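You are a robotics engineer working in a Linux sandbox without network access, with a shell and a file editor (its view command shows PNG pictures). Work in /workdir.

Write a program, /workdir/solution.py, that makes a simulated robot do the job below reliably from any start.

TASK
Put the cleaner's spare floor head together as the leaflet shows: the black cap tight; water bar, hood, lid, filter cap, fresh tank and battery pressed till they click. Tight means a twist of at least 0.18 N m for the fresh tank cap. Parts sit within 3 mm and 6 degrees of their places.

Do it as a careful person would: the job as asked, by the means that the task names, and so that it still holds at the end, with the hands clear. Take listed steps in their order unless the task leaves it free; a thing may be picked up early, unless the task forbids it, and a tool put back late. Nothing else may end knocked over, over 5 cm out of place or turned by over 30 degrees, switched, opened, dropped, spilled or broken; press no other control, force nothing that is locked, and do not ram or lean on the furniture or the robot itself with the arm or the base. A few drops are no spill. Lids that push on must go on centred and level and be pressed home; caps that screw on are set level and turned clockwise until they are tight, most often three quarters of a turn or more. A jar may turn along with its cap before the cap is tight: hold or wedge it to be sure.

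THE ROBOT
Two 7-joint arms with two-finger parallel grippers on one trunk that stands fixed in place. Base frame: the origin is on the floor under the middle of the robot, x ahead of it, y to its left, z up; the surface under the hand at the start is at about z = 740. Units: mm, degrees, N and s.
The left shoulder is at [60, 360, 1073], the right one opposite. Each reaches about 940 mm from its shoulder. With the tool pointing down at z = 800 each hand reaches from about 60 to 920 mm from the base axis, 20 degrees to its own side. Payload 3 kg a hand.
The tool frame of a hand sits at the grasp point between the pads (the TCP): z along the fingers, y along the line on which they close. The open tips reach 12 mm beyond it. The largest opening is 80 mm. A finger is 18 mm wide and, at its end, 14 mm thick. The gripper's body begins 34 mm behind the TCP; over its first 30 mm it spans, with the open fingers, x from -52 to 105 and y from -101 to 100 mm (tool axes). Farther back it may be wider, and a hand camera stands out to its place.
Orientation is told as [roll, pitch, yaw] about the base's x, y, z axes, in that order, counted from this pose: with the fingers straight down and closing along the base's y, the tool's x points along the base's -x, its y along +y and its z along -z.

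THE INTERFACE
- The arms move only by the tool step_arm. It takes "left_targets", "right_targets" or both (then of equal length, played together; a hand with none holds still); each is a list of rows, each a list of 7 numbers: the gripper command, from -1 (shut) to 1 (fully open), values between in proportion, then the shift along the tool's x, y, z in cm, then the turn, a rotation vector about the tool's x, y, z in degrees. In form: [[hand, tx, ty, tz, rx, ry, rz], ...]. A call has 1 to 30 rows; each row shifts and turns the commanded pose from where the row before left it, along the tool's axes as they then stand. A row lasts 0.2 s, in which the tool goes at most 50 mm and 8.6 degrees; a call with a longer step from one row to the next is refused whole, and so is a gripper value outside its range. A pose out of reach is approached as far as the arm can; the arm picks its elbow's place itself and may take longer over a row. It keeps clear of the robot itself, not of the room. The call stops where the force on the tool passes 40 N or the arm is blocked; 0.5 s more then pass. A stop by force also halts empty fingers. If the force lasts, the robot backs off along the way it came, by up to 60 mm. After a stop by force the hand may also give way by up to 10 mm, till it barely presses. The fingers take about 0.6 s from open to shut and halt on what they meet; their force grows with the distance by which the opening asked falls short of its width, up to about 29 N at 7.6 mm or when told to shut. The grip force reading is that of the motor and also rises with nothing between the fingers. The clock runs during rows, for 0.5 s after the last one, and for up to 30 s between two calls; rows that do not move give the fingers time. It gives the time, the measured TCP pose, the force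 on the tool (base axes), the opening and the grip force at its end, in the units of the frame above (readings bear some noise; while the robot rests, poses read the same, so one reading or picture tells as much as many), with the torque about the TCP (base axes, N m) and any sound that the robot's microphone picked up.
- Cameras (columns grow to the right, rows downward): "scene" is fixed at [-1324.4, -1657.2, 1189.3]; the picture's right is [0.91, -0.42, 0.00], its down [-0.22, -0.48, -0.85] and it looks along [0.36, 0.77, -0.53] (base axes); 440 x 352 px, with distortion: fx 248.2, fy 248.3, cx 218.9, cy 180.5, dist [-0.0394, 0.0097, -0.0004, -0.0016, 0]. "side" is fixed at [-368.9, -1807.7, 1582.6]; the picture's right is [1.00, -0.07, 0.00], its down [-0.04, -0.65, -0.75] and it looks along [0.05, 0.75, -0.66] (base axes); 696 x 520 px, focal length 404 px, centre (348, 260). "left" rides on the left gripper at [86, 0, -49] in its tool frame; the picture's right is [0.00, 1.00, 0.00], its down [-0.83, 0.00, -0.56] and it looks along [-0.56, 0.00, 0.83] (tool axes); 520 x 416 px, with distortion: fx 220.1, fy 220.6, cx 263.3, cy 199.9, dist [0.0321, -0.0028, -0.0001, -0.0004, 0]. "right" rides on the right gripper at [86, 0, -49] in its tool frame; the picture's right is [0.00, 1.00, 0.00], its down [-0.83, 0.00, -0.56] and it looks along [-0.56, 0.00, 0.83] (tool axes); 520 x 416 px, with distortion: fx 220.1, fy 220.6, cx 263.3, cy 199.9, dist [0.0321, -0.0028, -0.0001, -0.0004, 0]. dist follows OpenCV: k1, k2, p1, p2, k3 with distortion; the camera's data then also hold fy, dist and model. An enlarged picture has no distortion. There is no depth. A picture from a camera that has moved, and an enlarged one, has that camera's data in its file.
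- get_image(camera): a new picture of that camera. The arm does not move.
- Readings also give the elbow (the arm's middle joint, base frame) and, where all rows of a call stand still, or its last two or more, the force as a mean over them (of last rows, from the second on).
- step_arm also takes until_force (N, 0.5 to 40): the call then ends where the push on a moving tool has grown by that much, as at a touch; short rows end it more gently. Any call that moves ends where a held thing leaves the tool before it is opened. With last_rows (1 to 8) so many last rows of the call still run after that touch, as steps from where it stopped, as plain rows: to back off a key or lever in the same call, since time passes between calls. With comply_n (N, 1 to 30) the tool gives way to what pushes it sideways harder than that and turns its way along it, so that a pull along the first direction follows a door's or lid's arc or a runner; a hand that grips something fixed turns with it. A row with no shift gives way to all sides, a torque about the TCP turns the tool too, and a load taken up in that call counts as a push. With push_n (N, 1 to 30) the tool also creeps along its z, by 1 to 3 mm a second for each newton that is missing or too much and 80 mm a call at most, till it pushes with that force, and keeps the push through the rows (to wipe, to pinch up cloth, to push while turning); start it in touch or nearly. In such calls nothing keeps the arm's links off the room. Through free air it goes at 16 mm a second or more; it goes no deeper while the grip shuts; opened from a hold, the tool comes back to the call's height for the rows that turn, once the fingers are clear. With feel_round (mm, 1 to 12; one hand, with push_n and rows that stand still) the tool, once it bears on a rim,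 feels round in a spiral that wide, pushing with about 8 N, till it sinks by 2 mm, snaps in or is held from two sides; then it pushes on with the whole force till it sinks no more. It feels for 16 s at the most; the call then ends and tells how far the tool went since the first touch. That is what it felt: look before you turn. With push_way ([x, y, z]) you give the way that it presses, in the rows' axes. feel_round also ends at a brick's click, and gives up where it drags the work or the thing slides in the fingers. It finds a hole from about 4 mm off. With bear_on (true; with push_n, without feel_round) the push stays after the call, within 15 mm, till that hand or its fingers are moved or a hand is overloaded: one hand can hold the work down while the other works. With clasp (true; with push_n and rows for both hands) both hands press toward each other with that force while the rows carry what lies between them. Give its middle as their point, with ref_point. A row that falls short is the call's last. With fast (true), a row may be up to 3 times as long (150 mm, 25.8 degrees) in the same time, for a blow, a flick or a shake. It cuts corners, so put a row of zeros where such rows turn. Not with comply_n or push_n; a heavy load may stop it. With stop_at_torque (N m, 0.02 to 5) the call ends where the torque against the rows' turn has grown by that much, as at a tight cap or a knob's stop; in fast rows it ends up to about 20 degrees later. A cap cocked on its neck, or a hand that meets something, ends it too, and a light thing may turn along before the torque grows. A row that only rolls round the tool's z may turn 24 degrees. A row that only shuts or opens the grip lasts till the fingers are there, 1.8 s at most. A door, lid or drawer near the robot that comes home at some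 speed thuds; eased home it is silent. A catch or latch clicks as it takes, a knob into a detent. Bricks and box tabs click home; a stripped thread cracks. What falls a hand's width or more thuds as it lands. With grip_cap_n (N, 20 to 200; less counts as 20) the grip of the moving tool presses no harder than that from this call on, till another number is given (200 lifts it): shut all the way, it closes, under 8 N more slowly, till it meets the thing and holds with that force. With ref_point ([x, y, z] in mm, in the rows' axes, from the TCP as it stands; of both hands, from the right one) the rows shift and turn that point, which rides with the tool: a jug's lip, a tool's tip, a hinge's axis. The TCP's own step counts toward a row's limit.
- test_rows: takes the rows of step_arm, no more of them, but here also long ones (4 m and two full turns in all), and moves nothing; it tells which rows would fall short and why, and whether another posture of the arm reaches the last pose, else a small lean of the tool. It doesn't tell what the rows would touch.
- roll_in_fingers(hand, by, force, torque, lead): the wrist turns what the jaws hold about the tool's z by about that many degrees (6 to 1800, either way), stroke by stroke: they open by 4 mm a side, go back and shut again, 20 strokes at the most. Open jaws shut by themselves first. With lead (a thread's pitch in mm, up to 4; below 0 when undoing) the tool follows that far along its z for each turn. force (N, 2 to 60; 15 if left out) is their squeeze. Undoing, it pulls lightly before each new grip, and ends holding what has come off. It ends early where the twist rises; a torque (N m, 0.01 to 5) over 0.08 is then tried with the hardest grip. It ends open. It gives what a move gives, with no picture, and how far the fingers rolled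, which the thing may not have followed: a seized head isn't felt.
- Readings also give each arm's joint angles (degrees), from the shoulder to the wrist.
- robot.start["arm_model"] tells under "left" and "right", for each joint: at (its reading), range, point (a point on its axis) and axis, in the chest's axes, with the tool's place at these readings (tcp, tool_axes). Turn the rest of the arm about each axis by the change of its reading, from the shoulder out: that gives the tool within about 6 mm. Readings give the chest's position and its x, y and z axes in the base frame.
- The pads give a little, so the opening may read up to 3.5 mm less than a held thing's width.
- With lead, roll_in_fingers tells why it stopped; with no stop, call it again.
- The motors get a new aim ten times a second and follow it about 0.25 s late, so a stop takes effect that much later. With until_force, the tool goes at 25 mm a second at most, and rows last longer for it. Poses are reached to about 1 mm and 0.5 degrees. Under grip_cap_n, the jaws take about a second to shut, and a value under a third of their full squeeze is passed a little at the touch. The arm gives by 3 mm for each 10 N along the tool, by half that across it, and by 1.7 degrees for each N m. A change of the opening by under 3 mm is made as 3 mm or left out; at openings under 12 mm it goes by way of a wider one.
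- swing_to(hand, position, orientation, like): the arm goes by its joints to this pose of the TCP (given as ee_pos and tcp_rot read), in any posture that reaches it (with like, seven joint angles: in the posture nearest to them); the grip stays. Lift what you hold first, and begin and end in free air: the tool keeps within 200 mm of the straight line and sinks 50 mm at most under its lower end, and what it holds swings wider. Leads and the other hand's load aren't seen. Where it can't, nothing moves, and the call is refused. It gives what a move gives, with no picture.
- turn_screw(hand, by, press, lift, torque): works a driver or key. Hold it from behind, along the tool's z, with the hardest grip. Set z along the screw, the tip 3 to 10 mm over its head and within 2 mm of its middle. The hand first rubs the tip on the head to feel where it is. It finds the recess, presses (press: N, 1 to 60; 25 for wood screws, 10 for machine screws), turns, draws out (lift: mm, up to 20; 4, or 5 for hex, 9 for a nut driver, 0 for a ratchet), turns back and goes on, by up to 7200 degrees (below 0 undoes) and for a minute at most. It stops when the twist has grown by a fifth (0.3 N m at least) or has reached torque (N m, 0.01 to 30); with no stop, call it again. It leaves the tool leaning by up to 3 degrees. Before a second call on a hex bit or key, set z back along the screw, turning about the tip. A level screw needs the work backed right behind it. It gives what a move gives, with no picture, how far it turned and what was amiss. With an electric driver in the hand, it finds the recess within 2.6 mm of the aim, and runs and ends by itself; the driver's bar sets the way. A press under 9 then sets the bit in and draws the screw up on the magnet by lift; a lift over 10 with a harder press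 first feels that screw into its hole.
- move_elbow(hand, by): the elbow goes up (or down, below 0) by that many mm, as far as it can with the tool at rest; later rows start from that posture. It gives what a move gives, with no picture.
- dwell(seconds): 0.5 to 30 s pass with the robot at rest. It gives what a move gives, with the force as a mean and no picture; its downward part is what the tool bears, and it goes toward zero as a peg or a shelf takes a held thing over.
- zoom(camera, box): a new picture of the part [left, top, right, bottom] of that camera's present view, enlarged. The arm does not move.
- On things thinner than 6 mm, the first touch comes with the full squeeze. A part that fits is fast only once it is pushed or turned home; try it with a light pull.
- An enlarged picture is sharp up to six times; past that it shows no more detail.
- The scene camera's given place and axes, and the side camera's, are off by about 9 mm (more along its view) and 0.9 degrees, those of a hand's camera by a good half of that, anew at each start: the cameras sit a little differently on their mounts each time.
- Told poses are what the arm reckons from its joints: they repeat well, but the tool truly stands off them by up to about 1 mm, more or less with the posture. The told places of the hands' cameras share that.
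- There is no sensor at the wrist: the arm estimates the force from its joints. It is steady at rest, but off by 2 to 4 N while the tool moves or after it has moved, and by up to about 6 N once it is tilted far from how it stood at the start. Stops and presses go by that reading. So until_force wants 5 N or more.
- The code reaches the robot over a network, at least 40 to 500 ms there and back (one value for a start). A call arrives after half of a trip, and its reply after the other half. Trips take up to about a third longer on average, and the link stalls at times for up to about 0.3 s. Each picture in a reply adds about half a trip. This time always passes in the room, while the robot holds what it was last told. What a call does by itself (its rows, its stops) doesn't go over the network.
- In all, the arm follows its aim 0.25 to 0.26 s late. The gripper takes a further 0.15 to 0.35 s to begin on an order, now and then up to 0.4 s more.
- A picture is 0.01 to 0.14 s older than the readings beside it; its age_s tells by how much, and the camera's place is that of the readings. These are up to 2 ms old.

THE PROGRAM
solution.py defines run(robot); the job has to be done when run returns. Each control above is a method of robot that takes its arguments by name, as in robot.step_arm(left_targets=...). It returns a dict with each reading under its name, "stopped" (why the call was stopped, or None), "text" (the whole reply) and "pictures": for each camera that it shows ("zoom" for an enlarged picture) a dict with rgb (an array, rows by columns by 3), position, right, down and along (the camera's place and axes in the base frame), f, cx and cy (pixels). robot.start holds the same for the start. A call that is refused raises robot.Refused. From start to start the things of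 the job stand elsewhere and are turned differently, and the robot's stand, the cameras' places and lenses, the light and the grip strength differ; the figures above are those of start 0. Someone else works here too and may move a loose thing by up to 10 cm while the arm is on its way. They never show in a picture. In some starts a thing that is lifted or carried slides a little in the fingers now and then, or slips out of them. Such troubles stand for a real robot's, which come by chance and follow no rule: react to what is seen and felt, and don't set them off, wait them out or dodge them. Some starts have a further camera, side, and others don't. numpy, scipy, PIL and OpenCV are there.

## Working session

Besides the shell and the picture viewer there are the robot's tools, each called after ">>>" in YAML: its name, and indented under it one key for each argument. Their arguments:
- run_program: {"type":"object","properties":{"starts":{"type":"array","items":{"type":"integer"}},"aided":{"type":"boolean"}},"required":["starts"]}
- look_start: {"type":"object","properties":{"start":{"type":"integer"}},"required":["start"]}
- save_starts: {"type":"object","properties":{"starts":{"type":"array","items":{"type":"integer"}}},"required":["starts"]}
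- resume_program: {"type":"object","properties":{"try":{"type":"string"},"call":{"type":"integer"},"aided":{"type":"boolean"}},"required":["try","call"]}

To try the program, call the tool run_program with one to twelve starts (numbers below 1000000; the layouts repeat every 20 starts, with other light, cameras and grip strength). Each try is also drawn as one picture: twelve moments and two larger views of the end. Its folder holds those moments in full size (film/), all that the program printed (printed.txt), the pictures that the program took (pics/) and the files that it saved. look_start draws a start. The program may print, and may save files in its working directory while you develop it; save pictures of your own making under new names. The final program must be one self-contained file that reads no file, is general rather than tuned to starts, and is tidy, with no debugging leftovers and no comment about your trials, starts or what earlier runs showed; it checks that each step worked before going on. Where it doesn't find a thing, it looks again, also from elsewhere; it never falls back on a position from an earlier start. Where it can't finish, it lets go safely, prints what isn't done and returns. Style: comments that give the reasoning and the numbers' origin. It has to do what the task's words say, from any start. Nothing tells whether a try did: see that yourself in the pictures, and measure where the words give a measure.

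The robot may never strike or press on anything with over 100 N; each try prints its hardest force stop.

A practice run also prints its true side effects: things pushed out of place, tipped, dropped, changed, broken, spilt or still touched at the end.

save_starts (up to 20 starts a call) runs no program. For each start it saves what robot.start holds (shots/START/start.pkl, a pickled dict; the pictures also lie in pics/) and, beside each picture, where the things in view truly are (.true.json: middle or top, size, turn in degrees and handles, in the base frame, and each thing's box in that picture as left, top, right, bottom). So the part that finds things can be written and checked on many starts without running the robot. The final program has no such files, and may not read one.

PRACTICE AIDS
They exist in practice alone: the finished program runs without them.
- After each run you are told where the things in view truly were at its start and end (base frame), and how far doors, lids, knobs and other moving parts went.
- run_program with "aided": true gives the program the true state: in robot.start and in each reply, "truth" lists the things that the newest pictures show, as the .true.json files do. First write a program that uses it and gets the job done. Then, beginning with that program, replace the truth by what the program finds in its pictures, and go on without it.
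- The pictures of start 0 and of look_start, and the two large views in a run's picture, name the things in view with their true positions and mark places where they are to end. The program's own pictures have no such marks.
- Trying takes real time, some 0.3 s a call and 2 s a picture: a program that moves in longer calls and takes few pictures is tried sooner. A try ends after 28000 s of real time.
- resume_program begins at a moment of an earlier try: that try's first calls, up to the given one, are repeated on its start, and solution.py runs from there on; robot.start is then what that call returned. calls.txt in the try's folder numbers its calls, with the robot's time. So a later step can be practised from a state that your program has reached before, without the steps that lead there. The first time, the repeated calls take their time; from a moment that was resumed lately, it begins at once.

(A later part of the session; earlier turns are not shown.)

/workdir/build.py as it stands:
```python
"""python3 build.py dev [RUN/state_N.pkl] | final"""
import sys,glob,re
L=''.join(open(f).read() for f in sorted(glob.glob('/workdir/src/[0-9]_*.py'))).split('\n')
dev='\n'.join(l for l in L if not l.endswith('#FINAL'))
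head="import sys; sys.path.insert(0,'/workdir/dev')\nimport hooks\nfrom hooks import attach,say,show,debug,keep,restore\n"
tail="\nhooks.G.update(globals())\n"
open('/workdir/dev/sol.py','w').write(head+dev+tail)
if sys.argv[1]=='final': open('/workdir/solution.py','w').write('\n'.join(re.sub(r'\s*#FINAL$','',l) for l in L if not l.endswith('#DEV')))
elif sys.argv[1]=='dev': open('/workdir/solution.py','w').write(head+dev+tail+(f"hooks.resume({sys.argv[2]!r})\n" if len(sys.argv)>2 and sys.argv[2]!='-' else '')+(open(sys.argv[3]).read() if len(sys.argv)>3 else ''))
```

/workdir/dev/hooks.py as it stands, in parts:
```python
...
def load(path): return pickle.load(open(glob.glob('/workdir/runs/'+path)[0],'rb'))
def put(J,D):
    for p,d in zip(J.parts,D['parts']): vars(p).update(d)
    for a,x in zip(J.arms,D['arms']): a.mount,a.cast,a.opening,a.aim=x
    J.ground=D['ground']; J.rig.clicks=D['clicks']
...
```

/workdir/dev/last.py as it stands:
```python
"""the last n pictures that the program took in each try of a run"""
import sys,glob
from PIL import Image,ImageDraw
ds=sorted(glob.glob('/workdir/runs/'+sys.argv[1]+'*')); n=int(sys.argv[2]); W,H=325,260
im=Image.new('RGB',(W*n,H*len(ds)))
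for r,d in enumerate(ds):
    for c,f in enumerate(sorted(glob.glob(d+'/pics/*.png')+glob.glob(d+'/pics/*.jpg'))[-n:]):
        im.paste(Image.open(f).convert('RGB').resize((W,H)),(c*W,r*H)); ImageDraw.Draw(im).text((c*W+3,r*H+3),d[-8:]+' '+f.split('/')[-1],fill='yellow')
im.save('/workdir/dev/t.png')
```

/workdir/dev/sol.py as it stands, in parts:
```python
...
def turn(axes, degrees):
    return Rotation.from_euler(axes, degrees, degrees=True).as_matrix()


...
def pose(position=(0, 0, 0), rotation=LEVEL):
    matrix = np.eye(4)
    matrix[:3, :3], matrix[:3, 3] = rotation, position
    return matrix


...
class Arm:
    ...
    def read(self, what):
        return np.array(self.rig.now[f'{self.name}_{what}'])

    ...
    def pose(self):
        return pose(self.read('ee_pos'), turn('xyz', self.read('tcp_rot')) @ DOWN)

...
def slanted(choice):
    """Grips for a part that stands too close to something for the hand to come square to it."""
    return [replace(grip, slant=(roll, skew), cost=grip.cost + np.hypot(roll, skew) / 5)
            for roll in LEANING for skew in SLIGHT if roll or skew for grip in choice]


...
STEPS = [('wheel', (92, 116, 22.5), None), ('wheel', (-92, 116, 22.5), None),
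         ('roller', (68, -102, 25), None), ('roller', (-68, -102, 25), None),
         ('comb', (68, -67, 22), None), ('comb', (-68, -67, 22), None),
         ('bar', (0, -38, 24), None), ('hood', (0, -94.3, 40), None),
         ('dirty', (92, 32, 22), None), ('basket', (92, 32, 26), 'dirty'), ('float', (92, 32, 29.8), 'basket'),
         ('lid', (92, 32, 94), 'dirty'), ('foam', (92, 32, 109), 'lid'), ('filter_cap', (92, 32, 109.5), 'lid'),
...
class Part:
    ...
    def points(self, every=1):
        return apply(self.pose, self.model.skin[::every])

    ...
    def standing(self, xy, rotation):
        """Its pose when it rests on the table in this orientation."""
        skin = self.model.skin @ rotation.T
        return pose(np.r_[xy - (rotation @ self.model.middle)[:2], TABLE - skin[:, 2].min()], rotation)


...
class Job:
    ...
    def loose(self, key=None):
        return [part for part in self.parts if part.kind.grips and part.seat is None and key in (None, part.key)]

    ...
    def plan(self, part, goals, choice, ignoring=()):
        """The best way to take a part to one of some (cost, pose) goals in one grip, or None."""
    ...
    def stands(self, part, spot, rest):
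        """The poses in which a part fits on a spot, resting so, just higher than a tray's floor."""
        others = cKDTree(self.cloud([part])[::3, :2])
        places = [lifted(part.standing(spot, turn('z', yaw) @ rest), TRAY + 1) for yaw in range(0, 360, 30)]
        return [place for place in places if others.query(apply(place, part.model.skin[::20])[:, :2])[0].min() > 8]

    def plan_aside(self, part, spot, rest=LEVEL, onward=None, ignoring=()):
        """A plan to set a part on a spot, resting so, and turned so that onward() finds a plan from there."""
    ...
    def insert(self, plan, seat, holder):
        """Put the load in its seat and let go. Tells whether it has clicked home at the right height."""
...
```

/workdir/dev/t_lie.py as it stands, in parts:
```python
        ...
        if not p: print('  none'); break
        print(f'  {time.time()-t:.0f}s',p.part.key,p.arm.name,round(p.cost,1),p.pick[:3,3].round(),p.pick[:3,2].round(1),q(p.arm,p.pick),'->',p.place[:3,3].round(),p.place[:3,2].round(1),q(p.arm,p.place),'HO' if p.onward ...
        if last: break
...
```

View /workdir/dev/t.png

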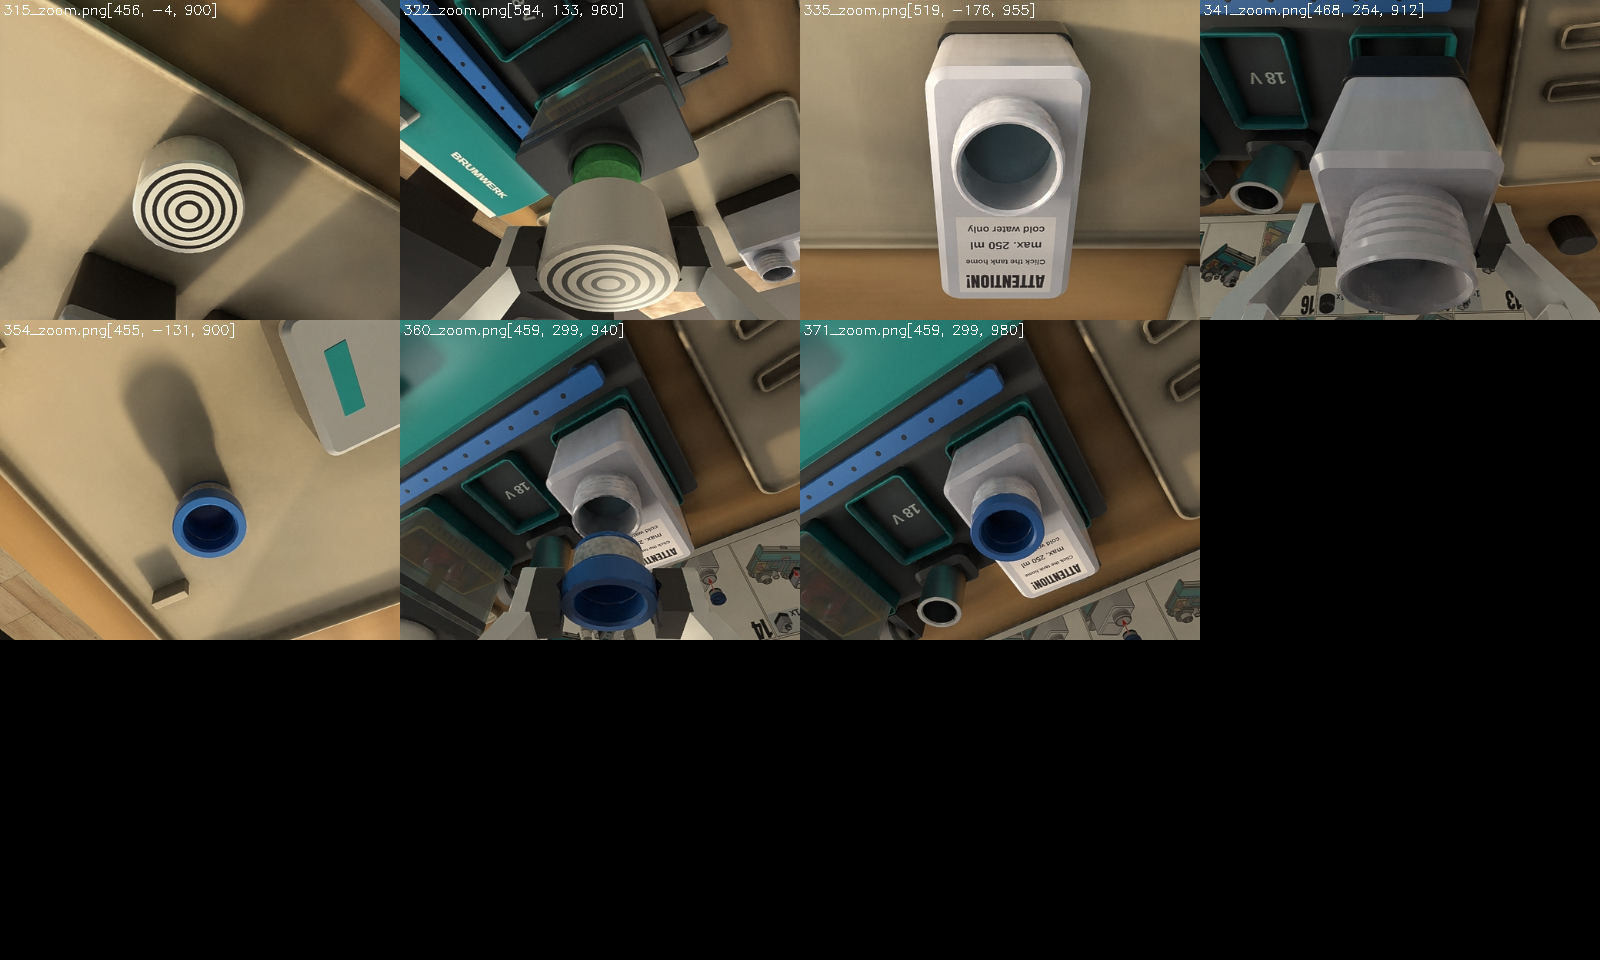

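```bash
cd /workdir; sed -n 1,95p src/5_parts.py; grep -n "cap" src/2_shapes.py
```

```text
# ------------------------------------------------------------------------------------- parts and leaflet

@dataclass
class Grip:
    tool: np.ndarray        # the tool's pose in the part's frame
    width: float
    gap: float              # room between each pad and the part on the way down
    cost: float
    slant: tuple = (0, 0)   # the hand comes turned so far about its x and z; the jaws then set the part square

    @property
    def span(self):
        """The part's width as the slanted pads meet it."""
        return self.width + abs(np.sin(np.radians(self.slant))) @ [24, 18]


PADS = 6                    # the pads touch this far beyond the TCP: their ends hold, and the body stays high
SLIGHT, LEANING, FROM_A_FACE, ANY_WAY = (0, -15, 15), (0, -15, 15, -30, 30), (0, 180), range(-180, 180, 15)


def grips(contact, across, width, leans=SLIGHT, gap=7, cost=0):
    """Grips that close along an axis of the part on a point, leaning about that line by each angle."""
    closing = dict(x=turn('z', 90), y=LEVEL, z=turn('x', 90))[across]
    ways = [closing @ turn('z', yaw) @ DOWN @ turn('y', lean) for lean in leans for yaw in (0, 180)]
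    return [Grip(pose(contact, way) @ pose((0, 0, -PADS)), width, gap, cost) for way in ways]


def slanted(choice):
    """Grips for a part that stands too close to something for the hand to come square to it."""
    return [replace(grip, slant=(roll, skew), cost=grip.cost + np.hypot(roll, skew) / 5)
            for roll in LEANING for skew in SLIGHT if roll or skew for grip in choice]


ON_SIDE, ON_FLANK, ON_OTHER_FLANK, UPSIDE_DOWN = turn('x', 90), turn('y', 90), turn('y', -90), turn('x', 180)


@dataclass
class Kind:
    name: str
    fold: int = 1           # ways round in which it fits alike; 0 for any
    grips: tuple = ()
    mouth: float = 0        # how far above its place it first meets its seat
    drops: tuple = (0,)     # heights above its place at which to let go, where the fingers cannot follow it in
    press: tuple = ()       # where fingertips can press it down, and their opening
    latches: bool = False   # it clicks home
    spare: tuple = ()       # grips for shifting it or standing it up
    lies: tuple = ()        # other ways in which it may be found lying
    falls: tuple = ()       # and after a fall


# In the order of search: large things first, since what is found is ruled out for the rest.
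KINDS = dict(
    chassis=Kind('chassis'),
    leaflet=Kind('leaflet'),
    hood=Kind('hood', 1, grips((0, 0, 30.5), 'y', 20, LEANING), 14, press=((0, 0, 38), 0), latches=True,
              falls=[UPSIDE_DOWN]),
    bar=Kind('water bar', 2, grips((0, 0, 21.5), 'y', 14.2), 11, press=((0, 0, 24), 0), latches=True,
             spare=grips((78, 0, 17.3), 'z', 13.3, FROM_A_FACE), falls=[ON_SIDE]),
    roller=Kind('roller', 2, grips((0, 0, 2), 'y', 46, gap=6), 32, (13, 15, 17), press=((0, 0, 23), 0)),
    basket=Kind('basket', 2, grips((0, 0, 54), 'y', 9.8), 76, press=((0, 0, 66), 0),
                spare=grips((0, 0, 54), 'y', 9.8, ANY_WAY) + grips((0, 0, 54), 'x', 9.8, ANY_WAY), falls=[ON_FLANK]),
    float=Kind('float', 0, grips((0, 0, 14), 'y', 32), 72, (36, 45),
               spare=grips((0, 0, 14), 'y', 32, ANY_WAY), falls=[ON_SIDE]),
    foam=Kind('foam filter', 0, grips((0, 0, 18), 'y', 34.6), 12.3, (2, 4), press=((0, 0, 22), 0),
              spare=grips((0, 0, 15), 'y', 34.6, ANY_WAY), falls=[ON_SIDE]),
    comb=Kind('comb', 2, grips((0, 0, 24), 'y', 8, gap=6), 10, (5, 7), press=((0, 0, 28), 0),
              spare=grips((38, 3, 14), 'z', 28, FROM_A_FACE) + grips((38, -3, 14), 'z', 28, FROM_A_FACE)
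              + grips((38, 0, 24), 'y', 8), falls=[ON_SIDE]),
    sieve=Kind('sieve', 0, grips((0, 0, 18), 'y', 32.8), 15, (4.5,), press=((0, 0, 23), 14),
               spare=grips((0, 0, 19), 'y', 32.8, ANY_WAY) + grips((0, 0, 12), 'y', 32.8, ANY_WAY, cost=1),
               falls=[turn('x', 79), UPSIDE_DOWN]),
    filter_cap=Kind('filter cap', 0, grips((0, 0, 15), 'y', 49.4), 22, press=((0, 0, 27), 0), latches=True,
                    spare=grips((0, 0, 17), 'y', 49.4, ANY_WAY) + grips((0, 0, 10), 'y', 49.4, ANY_WAY),
                    falls=[ON_SIDE, UPSIDE_DOWN]),
    # From its flank the tank can be stood up only by its neck: its length is more than the jaws span.
    fresh=Kind('fresh tank', 1, grips((0, 0, 58), 'x', 51.4, LEANING), 18, press=((0, 10, 70), 0), latches=True,
               spare=grips((0, -23, 82), 'y', 33.6, ANY_WAY) + grips((0, 0, 45), 'x', 51.4, ANY_WAY)
               + grips((0, 8, 35), 'z', 70, ANY_WAY, gap=5),
               lies=[ON_FLANK, ON_OTHER_FLANK], falls=[ON_SIDE, turn('x', -90)]),
    battery=Kind('battery', 2, grips((0, 0, 45), 'y', 60.2), 14, (17.5, 21), press=((0, 0, 48), 0), latches=True,
                 spare=grips((0, 0, 30), 'y', 60.2, ANY_WAY) + grips((0, 0, 30), 'x', 44.2, ANY_WAY),
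                 falls=[ON_FLANK, ON_SIDE, UPSIDE_DOWN]),
    lid=Kind('lid', 2, grips((0, 0, 22), 'y', 41.8) + grips((0, 0, 22), 'x', 41.8), 6, press=((0, 0, 27), 22),
             latches=True, spare=grips((0, 0, 11), 'x', 56, ANY_WAY), falls=[UPSIDE_DOWN]),
    dirty=Kind('dirty tank', 2, grips((0, 0, 64), 'x', 56, LEANING), 18,
               spare=grips((0, 0, 50), 'x', 56, ANY_WAY), falls=[ON_FLANK, ON_SIDE]),
    cap=Kind('black cap', 0, grips((0, 0, 15), 'y', 42), 14, (6,),
             spare=grips((0, 0, 17), 'y', 42, ANY_WAY) + grips((0, 0, 9), 'y', 42, ANY_WAY),
             falls=[ON_SIDE, UPSIDE_DOWN]),
    wheel=Kind('wheel', 2, grips((0, 0, 14.5), 'x', 16, [0], gap=9), 14, (4, 7, 10, 13, 16), press=((0, 0, 22), 0),
               spare=grips((0, 0, 0), 'y', 44, ANY_WAY), falls=[turn('y', -68)]))

# The leaflet's steps: the part, its place in the chassis' frame, and the part that it sits in. The models'
# own frames give what the leaflet asks besides: teeth up, the hood's stripe and the tank's neck to the front.
STEPS = [('wheel', (92, 116, 22.5), None), ('wheel', (-92, 116, 22.5), None),
175:    filter_cap=Model([lathe([(21.5, 24), (21.5, 0), (24.85, 0), (24.85, 26), (23.85, 27)], 'white'),
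183:    cap=Model([lathe([(17.2, 22), (17.2, 0), (21, 0), (21, 25.5), (20.5, 26)], 'black')]),
```

```bash
cd /workdir; python3 - <<'E'
import cv2,numpy as np,glob,json,os
fs=[f for f in sorted(glob.glob('runs/051_start134/pics/*.png')) if 373<=int(os.path.basename(f)[:3])<=425][:12]
ims=[]
for f in fs:
    im=cv2.resize(cv2.imread(f),(400,320)); j=json.load(open(f[:-3]+'json')); cv2.putText(im,os.path.basename(f)+str(np.round(j['position']).astype(int).tolist()),(3,14),0,.45,(255,255,255),1); ims.append(im)
ims+=[ims[0]*0]*(12-len(ims))
cv2.imwrite('dev/t.png',np.vstack([np.hstack(ims[i:i+4]) for i in (0,4,8)]))
E
ls runs/051_start134/film
```

```text
00_0s.png
01_32s.png
02_108s.png
03_156s.png
04_256s.png
05_357s.png
06_554s.png
07_766s.png
08_949s.png
09_1127s.png
10_1498s.png
11_1716s.png
```

View /workdir/dev/t.png

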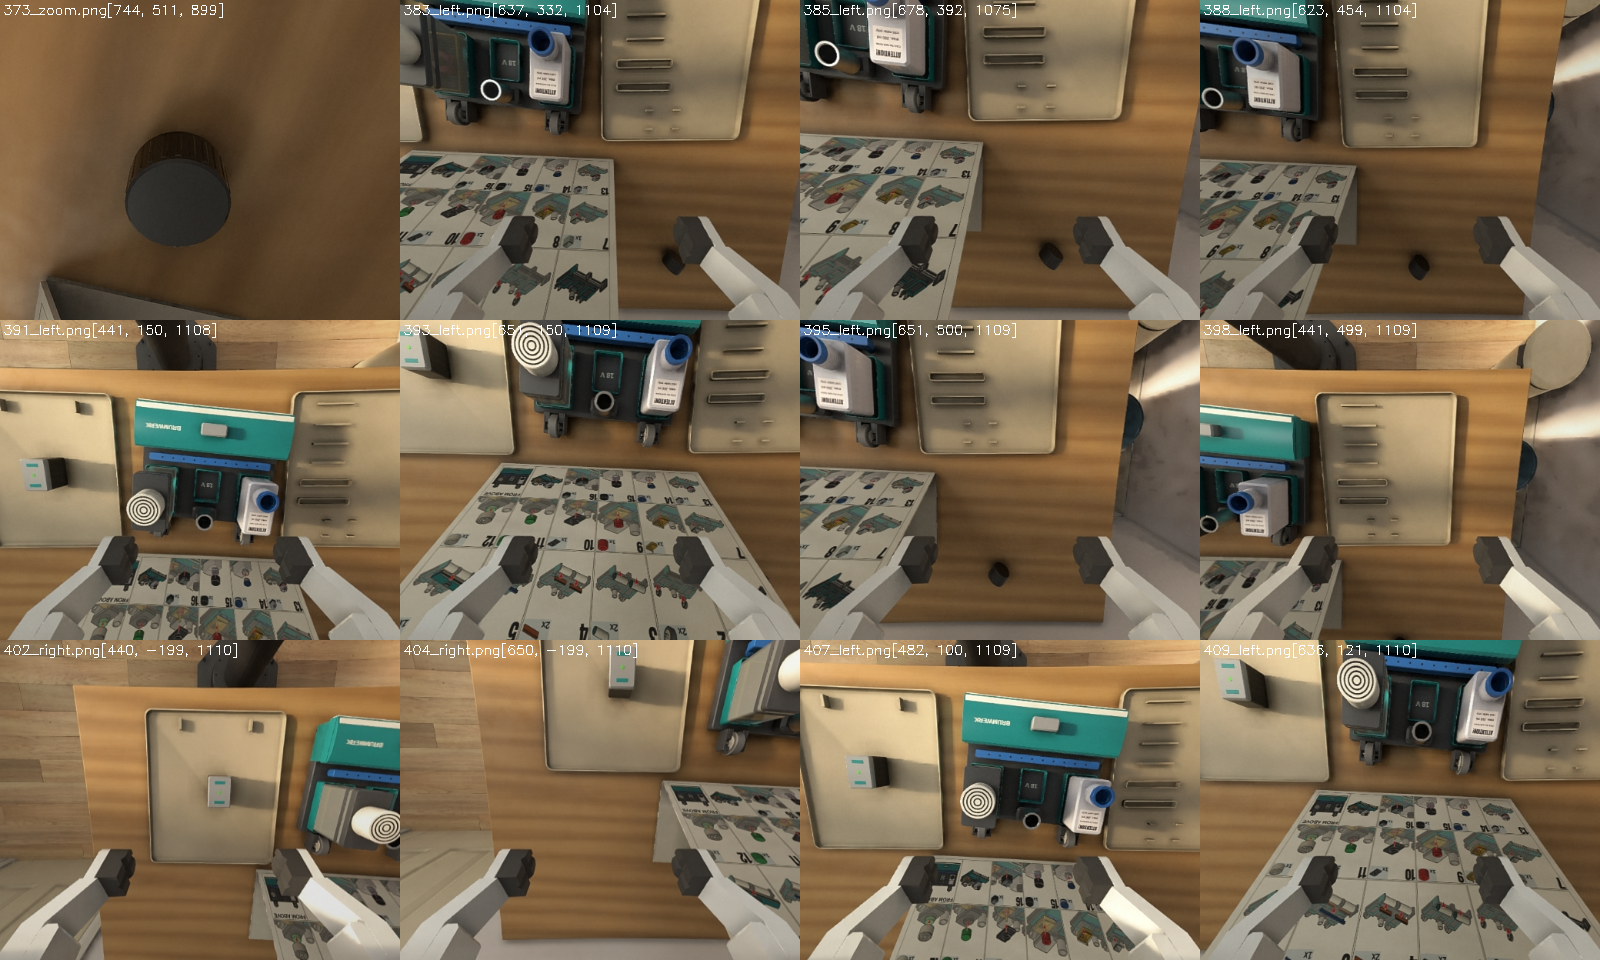

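```bash
cd /workdir; for f in runs/02[6-9]_*/moves.txt runs/03*/moves.txt runs/04*/moves.txt runs/050*/moves.txt; do python3 - $f <<'E'
import sys,re
L=open(sys.argv[1]).read().split('\n')
for i,l in enumerate(L):
    if l.startswith('TROUBLE') and 'slipped' in l:
        prev=[x for x in L[max(i-3,0):i] if x.lstrip().startswith('#')]
        nxt=next((x for x in L[i:i+25] if x.startswith(' again')),'')
        m=re.search(r'\[([^\]]*)\]',prev[-1]).group(1) if prev else ''
        print(sys.argv[1][5:-10],l.split()[1],'| hand',m,'|',nxt[:80])
E
done; ls -d runs/02[6-9]_* runs/03* runs/04* runs/050* | sed 's/.*start//' | sort -u | wc -l
```

```text
031_start41 foam | hand 420.8, -166.4, 798.0 |  again foam 0.76 [ 389.8 -154.1  743.8   -0.8    1.9    0.6]
034_start71 roller | hand 484.2, 265.2, 871.9 |  again roller 0.45 [446.1 298.3 770.5   5.1  -6.2  40. ]
034_start71 bar | hand 356.1, -181.1, 803.2 |  again bar 0.77 [ 356.1 -180.6  745.4    0.1    0.8   90.7]
036_start80 dirty | hand 761.0, -162.4, 933.5 |  again dirty 0.13 [ 773.3 -193.2  741.8   -1.1   -0.7  162.2]
036_start80 lid | hand 532.4, -195.6, 887.8 |  again lid 0.38 [ 504.5 -322.   768.5 -145.6 -102.7   -6.5]
040_start112 hood | hand 442.3, 522.4, 867.1 |  again hood 0.5 [448.4 538.8 743.5  -1.9   0.1  -1.1]
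040_start112 dirty | hand 534.2, -75.8, 844.8 |  again dirty 0.39 [533.8 -76.3 745.4  -0.2   1.2  92.8]
040_start112 float | hand 369.4, -112.2, 817.3 |  again float 0.55 [ 361.2 -130.7  744.8   -0.5    0.9   -0.3]
040_start112 lid | hand 421.5, -196.5, 828.4 |  again lid 0.42 [ 419.2 -234.2  744.2   -0.2   -0.6   92.7]
040_start95 comb | hand 504.0, 367.5, 857.0 |  again comb 0.46 [506.3 389.  743.4  -0.9  -0.5  89.6]
040_start95 dirty | hand 569.9, -23.9, 897.9 |  again dirty 0.25 [582.3 -72.  743.6   1.2   2.   91.1]
040_start96 comb | hand 499.8, 249.8, 868.9 |  again comb 0.42 [476.2 261.4 754.7  67.9  77.9  72.2]
040_start96 comb | hand 563.1, 308.9, 802.6 | 
040_start96 lid | hand 478.3, -320.9, 856.8 |  again lid 0.37 [ 477.  -346.9  744.6   -0.1    0.9   96. ]
040_start96 cap | hand 583.6, 224.8, 851.5 |  again cap 0.18 [600.1 146.9 782.2  87.1  -4.   -3.9]
040_start97 bar | hand 315.1, -124.1, 847.9 |  again bar 0.73 [ 306.6 -150.5  745.9    1.9    2.2   87.8]
040_start97 fresh | hand 356.4, 518.9, 918.3 |  again fresh 0.51 [414.8 497.4 770.4 -26.9 -87.4 -27.5]
040_start98 roller | hand 502.7, 303.0, 866.2 |  again roller 0.46 [519.3 326.1 770.5  -3.    5.7  93.7]
040_start98 foam | hand 502.8, -93.9, 843.3 |  again foam 0.77 [ 485.6 -123.3  743.2   -1.     1.3   -0.3]
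040_start98 filter_cap | hand 554.8, -67.2, 861.4 |  again filter_cap 0.46 [ 532.  -125.9  770.6  124.3  129.8   -0.7]
040_start99 wheel | hand 724.5, 336.4, 882.9 |  again wheel 0.31 [722.3 359.5 765.3   0.5  -0.5  90.5]
040_start99 basket | hand 706.4, -307.2, 895.9 |  again basket 0.51 [ 713.2 -339.2  744.9    0.8    0.2   94.7]
040_start99 fresh | hand 700.7, -222.0, 883.8 |  again fresh 0.34 [ 702.1 -246.3  744.2    0.3    0.4  -91.7]
050_start126 lid | hand 441.2, -249.1, 890.2 |  again lid 0.44 [ 432.6 -304.8  744.6   -0.7   -0.4   91.6]
050_start127 comb | hand 503.0, 491.0, 799.8 |  again comb 0.43 [501.4 492.6 743.4  -0.6  -0.1   1. ]
050_start128 wheel | hand 718.4, -428.6, 911.4 |  again dirty 0.15 [ 682.8 -390.4  742.2    0.6    0.7  132.5]
050_start130 battery | hand 457.5, -156.2, 947.9 |  again battery 0.37 [ 462.1 -175.5  743.5   -2.     0.7   40.2]
51
```

```bash
cd /workdir; python3 dev/last.py 051 4
```

```text
(no output)
```

View /workdir/dev/t.png

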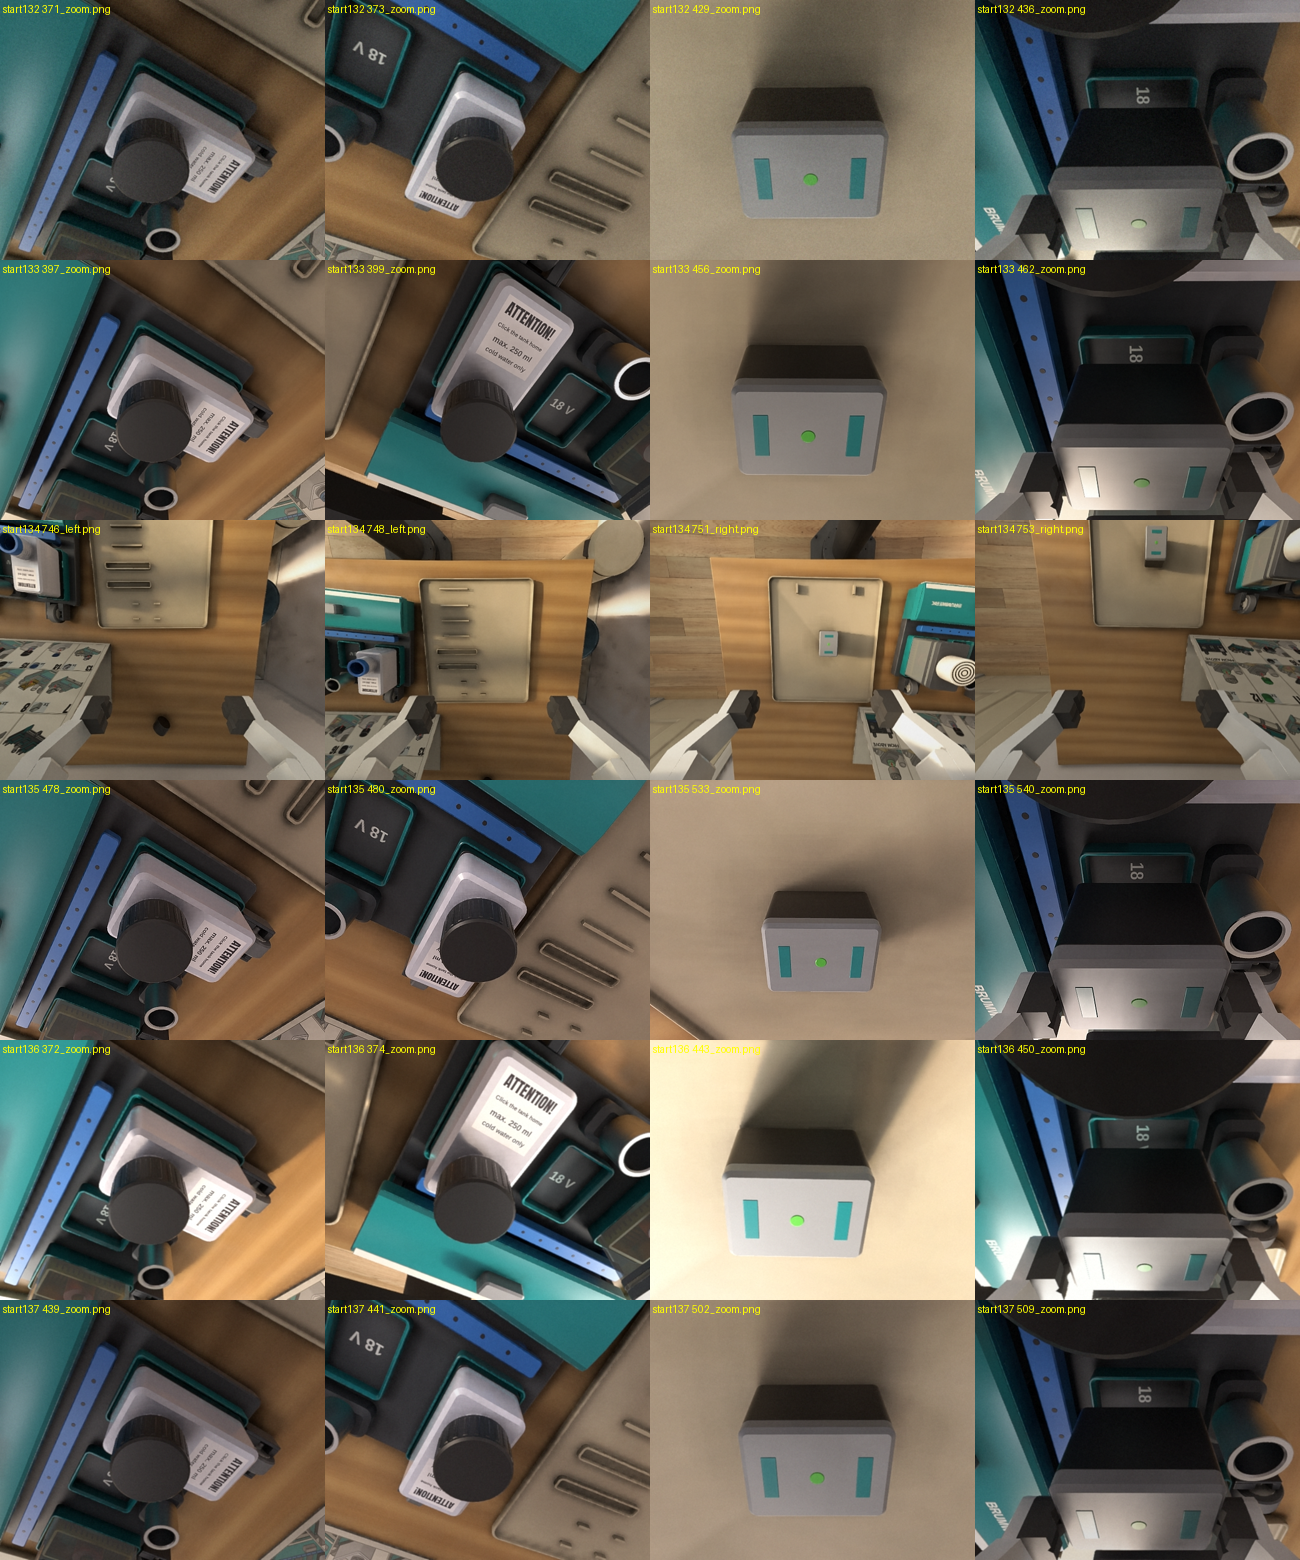

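```bash
cd /workdir; grep -H "^ *#" runs/036*/moves.txt runs/039*/moves.txt runs/040*/moves.txt runs/050*/moves.txt | grep -i "40 N\|passed\|force on\|blocked" | cut -c1-260 | head; cat > dev/chk.py <<'E'
"""compare end states (name x y z yaw; ...) with the seats"""
import sys,numpy as np
SEAT=dict(wheel=([(92,116),(-92,116)],763,180),roller=([(68,-102),(-68,-102)],765,180),comb=([(68,-67),(-68,-67)],776,180),bar=([(0,-38)],776,180),hood=([(0,-94.3)],799,360),dirty=([(92,32)],801,180),basket=([(92,32)],799,180),float=([(92,32)],782,0),lid=([(92,32)],848,180),foam=([(92,32)],860,0),fcap=([(92,32)],863,0),fresh=([(-92,32)],806,360),sieve=([(-92,9)],847,0),cap=([(-92,9)],847.5,0),batt=([(0,14)],786,180))
for line in sys.stdin:
    if ':' not in line: continue
    n,rest=line.split(':'); T=[x.split() for x in rest.split(';')]; c=np.array(T[0][1:],float); out=[]
    for k,*v in T[1:]:
        v=np.array(v,float); z=(v[0]-c[0]+1j*(v[1]-c[1]))*np.exp(-1j*np.radians(c[3])); S,h,f=SEAT[k]
        d=min(np.hypot(abs(z-complex(*s)),v[2]-h) for s in S); a=abs((v[3]-c[3]+f/2)%f-f/2) if f else 0; out.append((round(float(d),1),k,float(a)))
    print(n,len(out),'worst mm',max(out)[:2],'worst deg',max(o[2] for o in out))
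E
python3 dev/chk.py <<'E'
132: c 413 157 778 -93; wheel 524 59 763 -93; wheel 533 242 763 -93; comb 350 228 776 87; dirty 440 63 801 87; basket 439 64 799 -93; float 439 64 782 0; foam 440 63 860 0; sieve 426 247 846 0; bar 375 159 776 -93; hood 318 162 799 -93; lid 440 63 848 -93; fcap 440 63 863 0; fresh 450 246 806 -93; cap 427 247 847 0; batt 427 156 786 -93
133: c 445 -5 778 -88; wheel 565 -92 763 92; roller 342 60 765 -88; dirty 481 -95 801 -88; basket 481 -95 799 -88; bar 407 -6 776 -88; hood 351 -8 799 -88; lid 481 -95 848 -88; fcap 481 -95 863 0; fresh 474 88 806 -88; cap 451 88 848 0; batt 459 -4 786 -89
135: c 479 167 778 -90; wheel 594 74 763 90; roller 378 235 765 89; comb 412 100 776 -91; wheel 596 258 763 -90; roller 377 100 765 -90; comb 413 236 776 -91; dirty 511 75 801 90; basket 511 75 799 -90; float 511 76 782 0; foam 512 75 860 0; sieve 489 259 847 0; bar 441 168 776 -90; hood 384 168 799 -91; lid 511 75 848 -90; fcap 511 75 863 0
136: c 478 48 778 -96; wheel 584 -55 763 -96; roller 384 127 765 -96; comb 404 -13 776 -96; wheel 602 128 763 84; roller 370 -9 765 -96; comb 418 123 776 -96; dirty 501 -46 801 -96; basket 501 -46 799 -96; float 501 -47 782 0; foam 501 -45 860 0; sieve 496 138 846 0; bar 440 52 776 84; hood 384 58 799 -96; lid 501 -46 848 -96; fcap 501 -46 863 0
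137: c 441 148 778 -96; wheel 547 45 763 -96; wheel 566 227 763 -96; comb 382 223 776 -96; dirty 464 54 801 -96; float 465 54 782 0; foam 464 54 860 0; sieve 459 239 847 0; bar 403 152 776 -96; hood 347 158 799 -96; lid 464 54 848 -96; fcap 464 54 863 0; fresh 483 236 806 -96; cap 460 239 848 0; batt 455 147 786 -96
E
```

```text
runs/036_start80/moves.txt:   #129 271s step r [490.4, 110.7, 793.2] [0.1, -0.1, 83.1] F[0.3, 0.8, 0.9] T[0.05, -0.12, -0.05] w12.9 g42.0 {'until_force': 8} STOP stopped in row 3 (right hand): the force on the tool changed by as much as was asked; the  
runs/036_start89/moves.txt:   #146 317s step l [390.3, 135.8, 791.8] [0.2, -0.4, -91.1] F[-1.8, 0.2, -3.9] T[0.09, -0.11, 0.0] w13.0 g39.9 {'until_force': 8} STOP stopped in row 3 (left hand): the force on the tool changed by as much as was asked; the c head p
runs/036_start89/moves.txt:   #160 346s step l [335.1, 138.0, 818.1] [-0.1, 0.5, -91.2] F[0.9, -0.3, -0.2] T[0.24, 0.1, -0.01] w19.6 g39.9 {'until_force': 8} STOP stopped in row 4 (left hand): the force on the tool changed by as much as was asked; the c head p
runs/036_start89/moves.txt:   #280 594s step l [462.7, 226.6, 828.5] [-0.1, 0.1, -1.6] F[-0.3, 0.1, 1.2] T[-0.05, 0.01, -0.13] w50.6 g40.3 {'until_force': 8} STOP stopped in row 5 (left hand): the force on the tool changed by as much as was asked; the c head p
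runs/036_start89/moves.txt:   #497 1020s step l [442.2, 135.5, 827.9] [-0.1, 0.0, -50.0] F[-1.1, 0.9, 0.5] T[-0.06, -0.18, -0.07] w0.0 g28.1 {'until_force': 8} STOP stopped in row 17 (left hand): the force on the tool changed by as much as was asked; the  head
runs/036_start90/moves.txt:   #135 260s step l [413.6, 93.0, 793.4] [0.2, 0.0, -83.8] F[1.1, 2.6, -1.7] T[-0.1, 0.08, -0.01] w13.3 g35.2 {'until_force': 8} STOP stopped in row 3 (left hand): the force on the tool changed by as much as was asked; the c head pan
runs/036_start90/moves.txt:   #152 292s step l [357.9, 87.5, 817.6] [0.2, 0.4, -84.0] F[0.6, 0.8, -1.4] T[0.08, 0.0, 0.09] w19.5 g35.0 {'until_force': 8} STOP stopped in row 4 (left hand): the force on the tool changed by as much as was asked; the c head pan, 
runs/036_start90/moves.txt:   #220 404s step r [493.8, 10.8, 863.0] [-0.3, -0.2, 96.8] F[-1.9, 0.5, 0.6] T[-0.16, -0.2, 0.0] w41.0 g35.0 {'until_force': 8} STOP stopped in row 2 (right hand): the force on the tool changed by as much as was asked; the  head pan
runs/036_start90/moves.txt:   #286 524s step r [550.7, -230.0, 774.2] [-0.1, 0.2, 60.0] F[0.1, 0.2, -0.5] T[-0.07, 0.06, -0.02] w32.4 g35.0 {'until_force': 8} STOP stopped in row 8 (right hand): the force on the tool changed by as much as was asked; the  head 
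runs/036_start90/moves.txt:   #324 598s step r [474.1, 193.1, 827.0] [0.4, 0.1, 6.4] F[-0.4, 0.7, -0.4] T[-0.13, -0.03, -0.16] w50.7 g35.0 {'until_force': 8} STOP stopped in row 5 (right hand): the force on the tool changed by as much as was asked; the  head p
132 15 worst mm (1.9, 'sieve') worst deg 0.0
133 11 worst mm (1.4, 'roller') worst deg 1.0
135 15 worst mm (1.4, 'wheel') worst deg 1.0
136 15 worst mm (2.0, 'foam') worst deg 0.0
137 14 worst mm (2.0, 'float') worst deg 0.0
```

```bash
cd /workdir; cat dev/rec.py; grep -h "^ *#" runs/036*/moves.txt runs/039*/moves.txt runs/040*/moves.txt runs/050*/moves.txt | sed 's/.*g[0-9.]* //' | sed "s/{[^}]*}//; s/[0-9.-]\+/N/g" | cut -c1-90 | sort | uniq -c | sort -rn | head -20
```

```text
"""recording wrapper round the robot, for practice only"""
import pickle,time,sys
class Rec:
    def __init__(s,robot,verbose=True):
        s._r=robot; s.start=robot.start; s.Refused=robot.Refused; s.log=[]; s.tag=''; s.state={k:v for k,v in robot.start.items() if k not in('pictures','text')}; s.verbose=verbose; s.n=0; s.calls=0; s.limit=1900; s.t0=time.time(); s.file=open('moves.txt','w')
    def __getattr__(s,name):
        f=getattr(s._r,name)
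        def call(**a):
            s.calls+=1
            if s.calls>s.limit or time.time()-s.t0>6000: raise SystemExit('practice cap')
            r=f(**a); s.n+=1
            s.state.update({k:v for k,v in r.items() if k not in('pictures','text')})
            if name in('get_image','zoom'):
                h=a['camera']; st=s.state
                s.log.append(dict(hand=h,tag=s.tag,pic=r['pictures']['zoom' if name=='zoom' else h],zoom=name=='zoom',box=a.get('box'),call=s.n,truth=r.get('truth'),
                   **({k:st[h+'_'+v] for k,v in dict(pos='ee_pos',rot='tcp_rot',w='grip_width',q='joint angles').items()} if h in('left','right') else {}),
                   both={g:(st[g+'_ee_pos'],st[g+'_tcp_rot']) for g in('left','right')}))
            elif name!='test_rows':
                h=a.get('hand') or ('left' if 'left_targets' in a else 'right')
                extra=[l for l in r['text'].split('\n') if not l.startswith(('stopped','time_s','left_','right_','chest','left joints','right joints')) and l.strip()]
                opt={k:v for k,v in a.items() if 'targets' not in k and k!='hand'}
                s.out(bool(opt or extra or r['stopped']),f"   #{s.n} {r['time_s']:.0f}s {name[:4]} {h[0]} {r[h+'_ee_pos']} {r[h+'_tcp_rot']} F{r[h+'_force']} T{r[h+'_torque']} w{r[h+'_grip_width']} g{r[h+'_finger_force']}",opt or '',('STOP '+str(r['stopped'])[:400 if 'limit' in r['stopped'] else 90]) if r['stopped'] else '',*extra, ('q'+str([round(x) for x in r[h+'_joint angles']])) if s.verbose==3 else '')
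            return r
        return call
    def out(s,loud,*a):
        print(*a,file=s.file,flush=True)
        if loud and s.verbose>1: print(*a)
    def save(s): pickle.dump(s.log,open('recs.pkl','wb'))
   5346   
   1236   head pan, tilt: [N, N] 
    640   stops so far: N, the hardest at N N 
    329   q[N, N, N, N, N, N, N]
    173   left hand out of reach, approached as far as the arm can: row N 
    138  STOP stopped in row N (left hand): the force on the tool changed by as much as was asked;
     77   right hand out of reach, approached as far as the arm can: row N 
     70   heard: snap 
     33  STOP stopped in row N (right hand): the force on the tool changed by as much as was asked
     24   left hand out of reach, approached as far as the arm can: row N (row N: joint N, N at it
     17   the left tool went since the first touch: [N, N, N] 
     17   head pan, tilt: [N, N] heard: snap 
     16  STOP stopped in row N (left hand): the torque grew by the amount asked; the commanded pos
     15   right hand out of reach, approached as far as the arm can: row N head pan, tilt: [N, N] 
     15   left hand out of reach, approached as far as the arm can: row N q[N, N, N, N, N, N, N]
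     13   left hand out of reach, approached as far as the arm can: row N head pan, tilt: [N, N] 
     11   right hand out of reach, approached as far as the arm can: row N stops so far: N, the ha
      9 left the tool; the commanded pose is now the 
      9   right hand out of reach, approached as far as the arm can: row N q[N, N, N, N, N, N, N]
      8   heard: snap stops so far: N, the hardest at N N 
```

```bash
cd /workdir; for f in runs/03[4-9]*/moves.txt runs/04*/moves.txt runs/050*/moves.txt; do python3 - $f <<'E'
import sys,re
L=open(sys.argv[1]).read().split('\n'); last=0
for i,l in enumerate(L):
    m=re.search(r'stops so far: (\d+), the hardest at (\d+)',l)
    if m and int(m[1])>last:
        last=int(m[1]); print(sys.argv[1][5:-10],m[0]); print('\n'.join('     '+x[:210] for x in L[i-1:i+2]))
E
done | head -60
```

```text
034_start64 stops so far: 1, the hardest at 40
        #539 1104s step l [474.1, 93.7, 822.2] [0.0, 0.1, -120.0] F[-3.0, 4.0, 18.3] T[-0.12, -0.12, 0.15] w0.0 g29.4 {'push_n': 19, 'push_way': [0.0034906514152237317, 0.0017453177327606355, 0.9999923845803573]}  h
        #540 1105s step l [474.0, 93.5, 822.4] [0.0, 0.1, -120.1] F[0.1, 0.0, 0.3] T[0.05, -0.15, 0.04] w9.9 g0.0  STOP stopped in row 1 (left hand): the force on the tool passed its limit at 40 N (the readings are 
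      pressed 0.5 True
036_start92 stops so far: 1, the hardest at 40
        #148 286s step l [318.9, 159.9, 817.6] [0.3, 15.1, -93.3] F[-3.7, 1.7, 17.4] T[0.2, 0.1, 0.02] w19.8 g38.0 {'push_n': 15, 'push_way': [-0.2605045086426483, -0.006740215746725647, 0.96544910299225]}  
        #149 287s step l [318.3, 160.3, 816.6] [0.4, 15.1, -93.3] F[-1.1, 2.6, 0.4] T[0.05, 0.13, 0.19] w19.8 g38.1 {'push_n': 19, 'push_way': [-0.2605045086426483, -0.006740215746725647, 0.96544910299225]} STOP sto
        #150 288s step l [318.3, 160.3, 816.6] [0.4, 15.1, -93.3] F[-0.6, 1.4, -1.3] T[0.01, 0.37, 0.15] w19.8 g38.1   stops so far: 1, the hardest at 40 N 
040_start112 stops so far: 1, the hardest at 43
        #184 339s step l [319.6, 160.2, 817.7] [0.3, 15.2, -93.3] F[2.6, -0.7, 10.0] T[0.06, 0.61, 0.24] w19.8 g33.2 {'push_n': 15, 'push_way': [-0.2621891786408647, -0.0, 0.9650164944723114]}  
        #185 340s step l [319.1, 160.4, 817.0] [0.2, 15.3, -93.3] F[-1.3, 1.3, 2.3] T[0.04, -0.03, 0.2] w19.8 g32.8 {'push_n': 19, 'push_way': [-0.2621891786408647, -0.0, 0.9650164944723114]} STOP stopped in row 2 (
        #186 341s step l [319.1, 160.4, 817.0] [0.2, 15.3, -93.3] F[0.2, 0.6, -0.9] T[0.0, 0.12, 0.17] w19.8 g32.7   stops so far: 1, the hardest at 43 N 
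040_start112 stops so far: 2, the hardest at 43
        #590 1039s step l [426.2, 156.1, 822.3] [0.1, 0.0, -120.1] F[-5.1, 2.5, 22.6] T[0.07, 0.13, 0.05] w0.0 g25.3 {'push_n': 23, 'push_way': [-0.0, -0.0, 1.0]}  heard: snap stops so far: 1, the hardest at 43 N 
        #591 1040s step l [425.5, 156.2, 824.1] [0.1, 0.0, -120.1] F[-1.1, -0.1, 2.2] T[0.26, -0.13, -0.06] w7.0 g0.0  STOP stopped in row 1 (left hand): the force on the tool passed its limit at 40 N (the readings 
      pressed 1.9 True
046_start94 stops so far: 1, the hardest at 40
        #146 824s step l [526.8, 248.1, 863.8] [0.0, 0.0, -96.0] F[0.9, 0.5, -0.6] T[0.03, 0.07, -0.15] w41.1 g17.2 {'grip_cap_n': 20}  
        #147 826s step l [527.1, 247.7, 861.0] [0.0, 0.1, -96.0] F[0.7, 0.3, 1.3] T[0.0, 0.06, -0.04] w41.1 g17.5  STOP stopped in row 7 (left hand): the force on the tool passed its limit at 40 N (the readings are 
        #148 827s step l [527.9, 248.2, 860.9] [0.0, 0.1, -96.0] F[0.2, -0.3, -0.7] T[0.08, -0.04, -0.09] w52.4 g0.0 {'grip_cap_n': 200}  stops so far: 1, the hardest at 40 N 
047_start94 stops so far: 1, the hardest at 40
```

```bash
cd /workdir; python3 build.py dev - ; cp dev/final_v4.py solution.py; cat > dev/t_far.py <<'E'
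import sys,time,pickle,glob; sys.path.insert(0,'/workdir/dev')
from sol import *
import hooks
class R: pass
key=sys.argv[1]; step=[k for k,_,_ in STEPS].index(key)
D=hooks.load(f'050_start129/state_{step}.pkl'); r=R(); r.start={**D['now'],'pictures':D['pictures']}; J=Job(r); hooks.put(J,D)
part=J.loose(key)[0]; seat=pose(STEPS[step][1]); spot=np.array([560,430.])
print('leaflet',J.parts[1].points(5).min(0),J.parts[1].points(5).max(0))
for p in J.loose():
    if p is not part: p.pose=None
for x in eval(sys.argv[2]):
    row=[]; t=time.time()
    for yaw in range(0,360,45):
        part.pose=part.standing(np.array([x,560.]),turn('z',yaw)@part.kind.falls[0]); lying=part.pose[:3,:3]
        if J.plan_aside(part,spot): row.append('U')
        elif J.plan_aside(part,spot,lying): row.append('L')
        elif J.plan(part,[(0,p) for p in J.stands(part,spot,lying)],slanted([*part.kind.grips,*part.kind.spare])): row.append('s')
        else: row.append('.')
    print(x,round(np.hypot(x-60,200)),' '.join(row),f'{time.time()-t:.0f}s',flush=True)
E
cd dev; timeout 280 python3 t_far.py cap "[780,820,850,880,910]"
```

```text
leaflet [ 642.84 -130.91  742.34] [ 866.13  306.28 1005.16]
780 747 . . . . . . . . 3s
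820 786 . . . . . . . . 3s
850 815 . . . . . . . . 4s
880 844 . . . . . . . . 4s
910 873 . . . . . . . . 4s
```

```bash
cd /workdir/dev; sed -i 's/spot=np.array(\[560,430.\])/spot=np.array([500,480.])/; s/^print(.leaflet.*/print(J.chassis.middle,len(J.stands(part,spot,LEVEL)))/' t_far.py; sed -i "s/        else: row.append('.')/        elif J.plan_hand_over(part,spot): row.append('H')\n        else: row.append('.')/" t_far.py; timeout 280 python3 t_far.py cap "[650,720,780,820,850,880]"
```

```text
[427.82 135.41 782.56] 12
650 623 . . . . . . . . 47s
720 690 . . . . . . . . 44s
780 747 . . . . . . . . 46s
820 786 . . . . . . . . 46s
850 815 . . . . . . . . 46s
880 844 . . . . . . . . 47s
```

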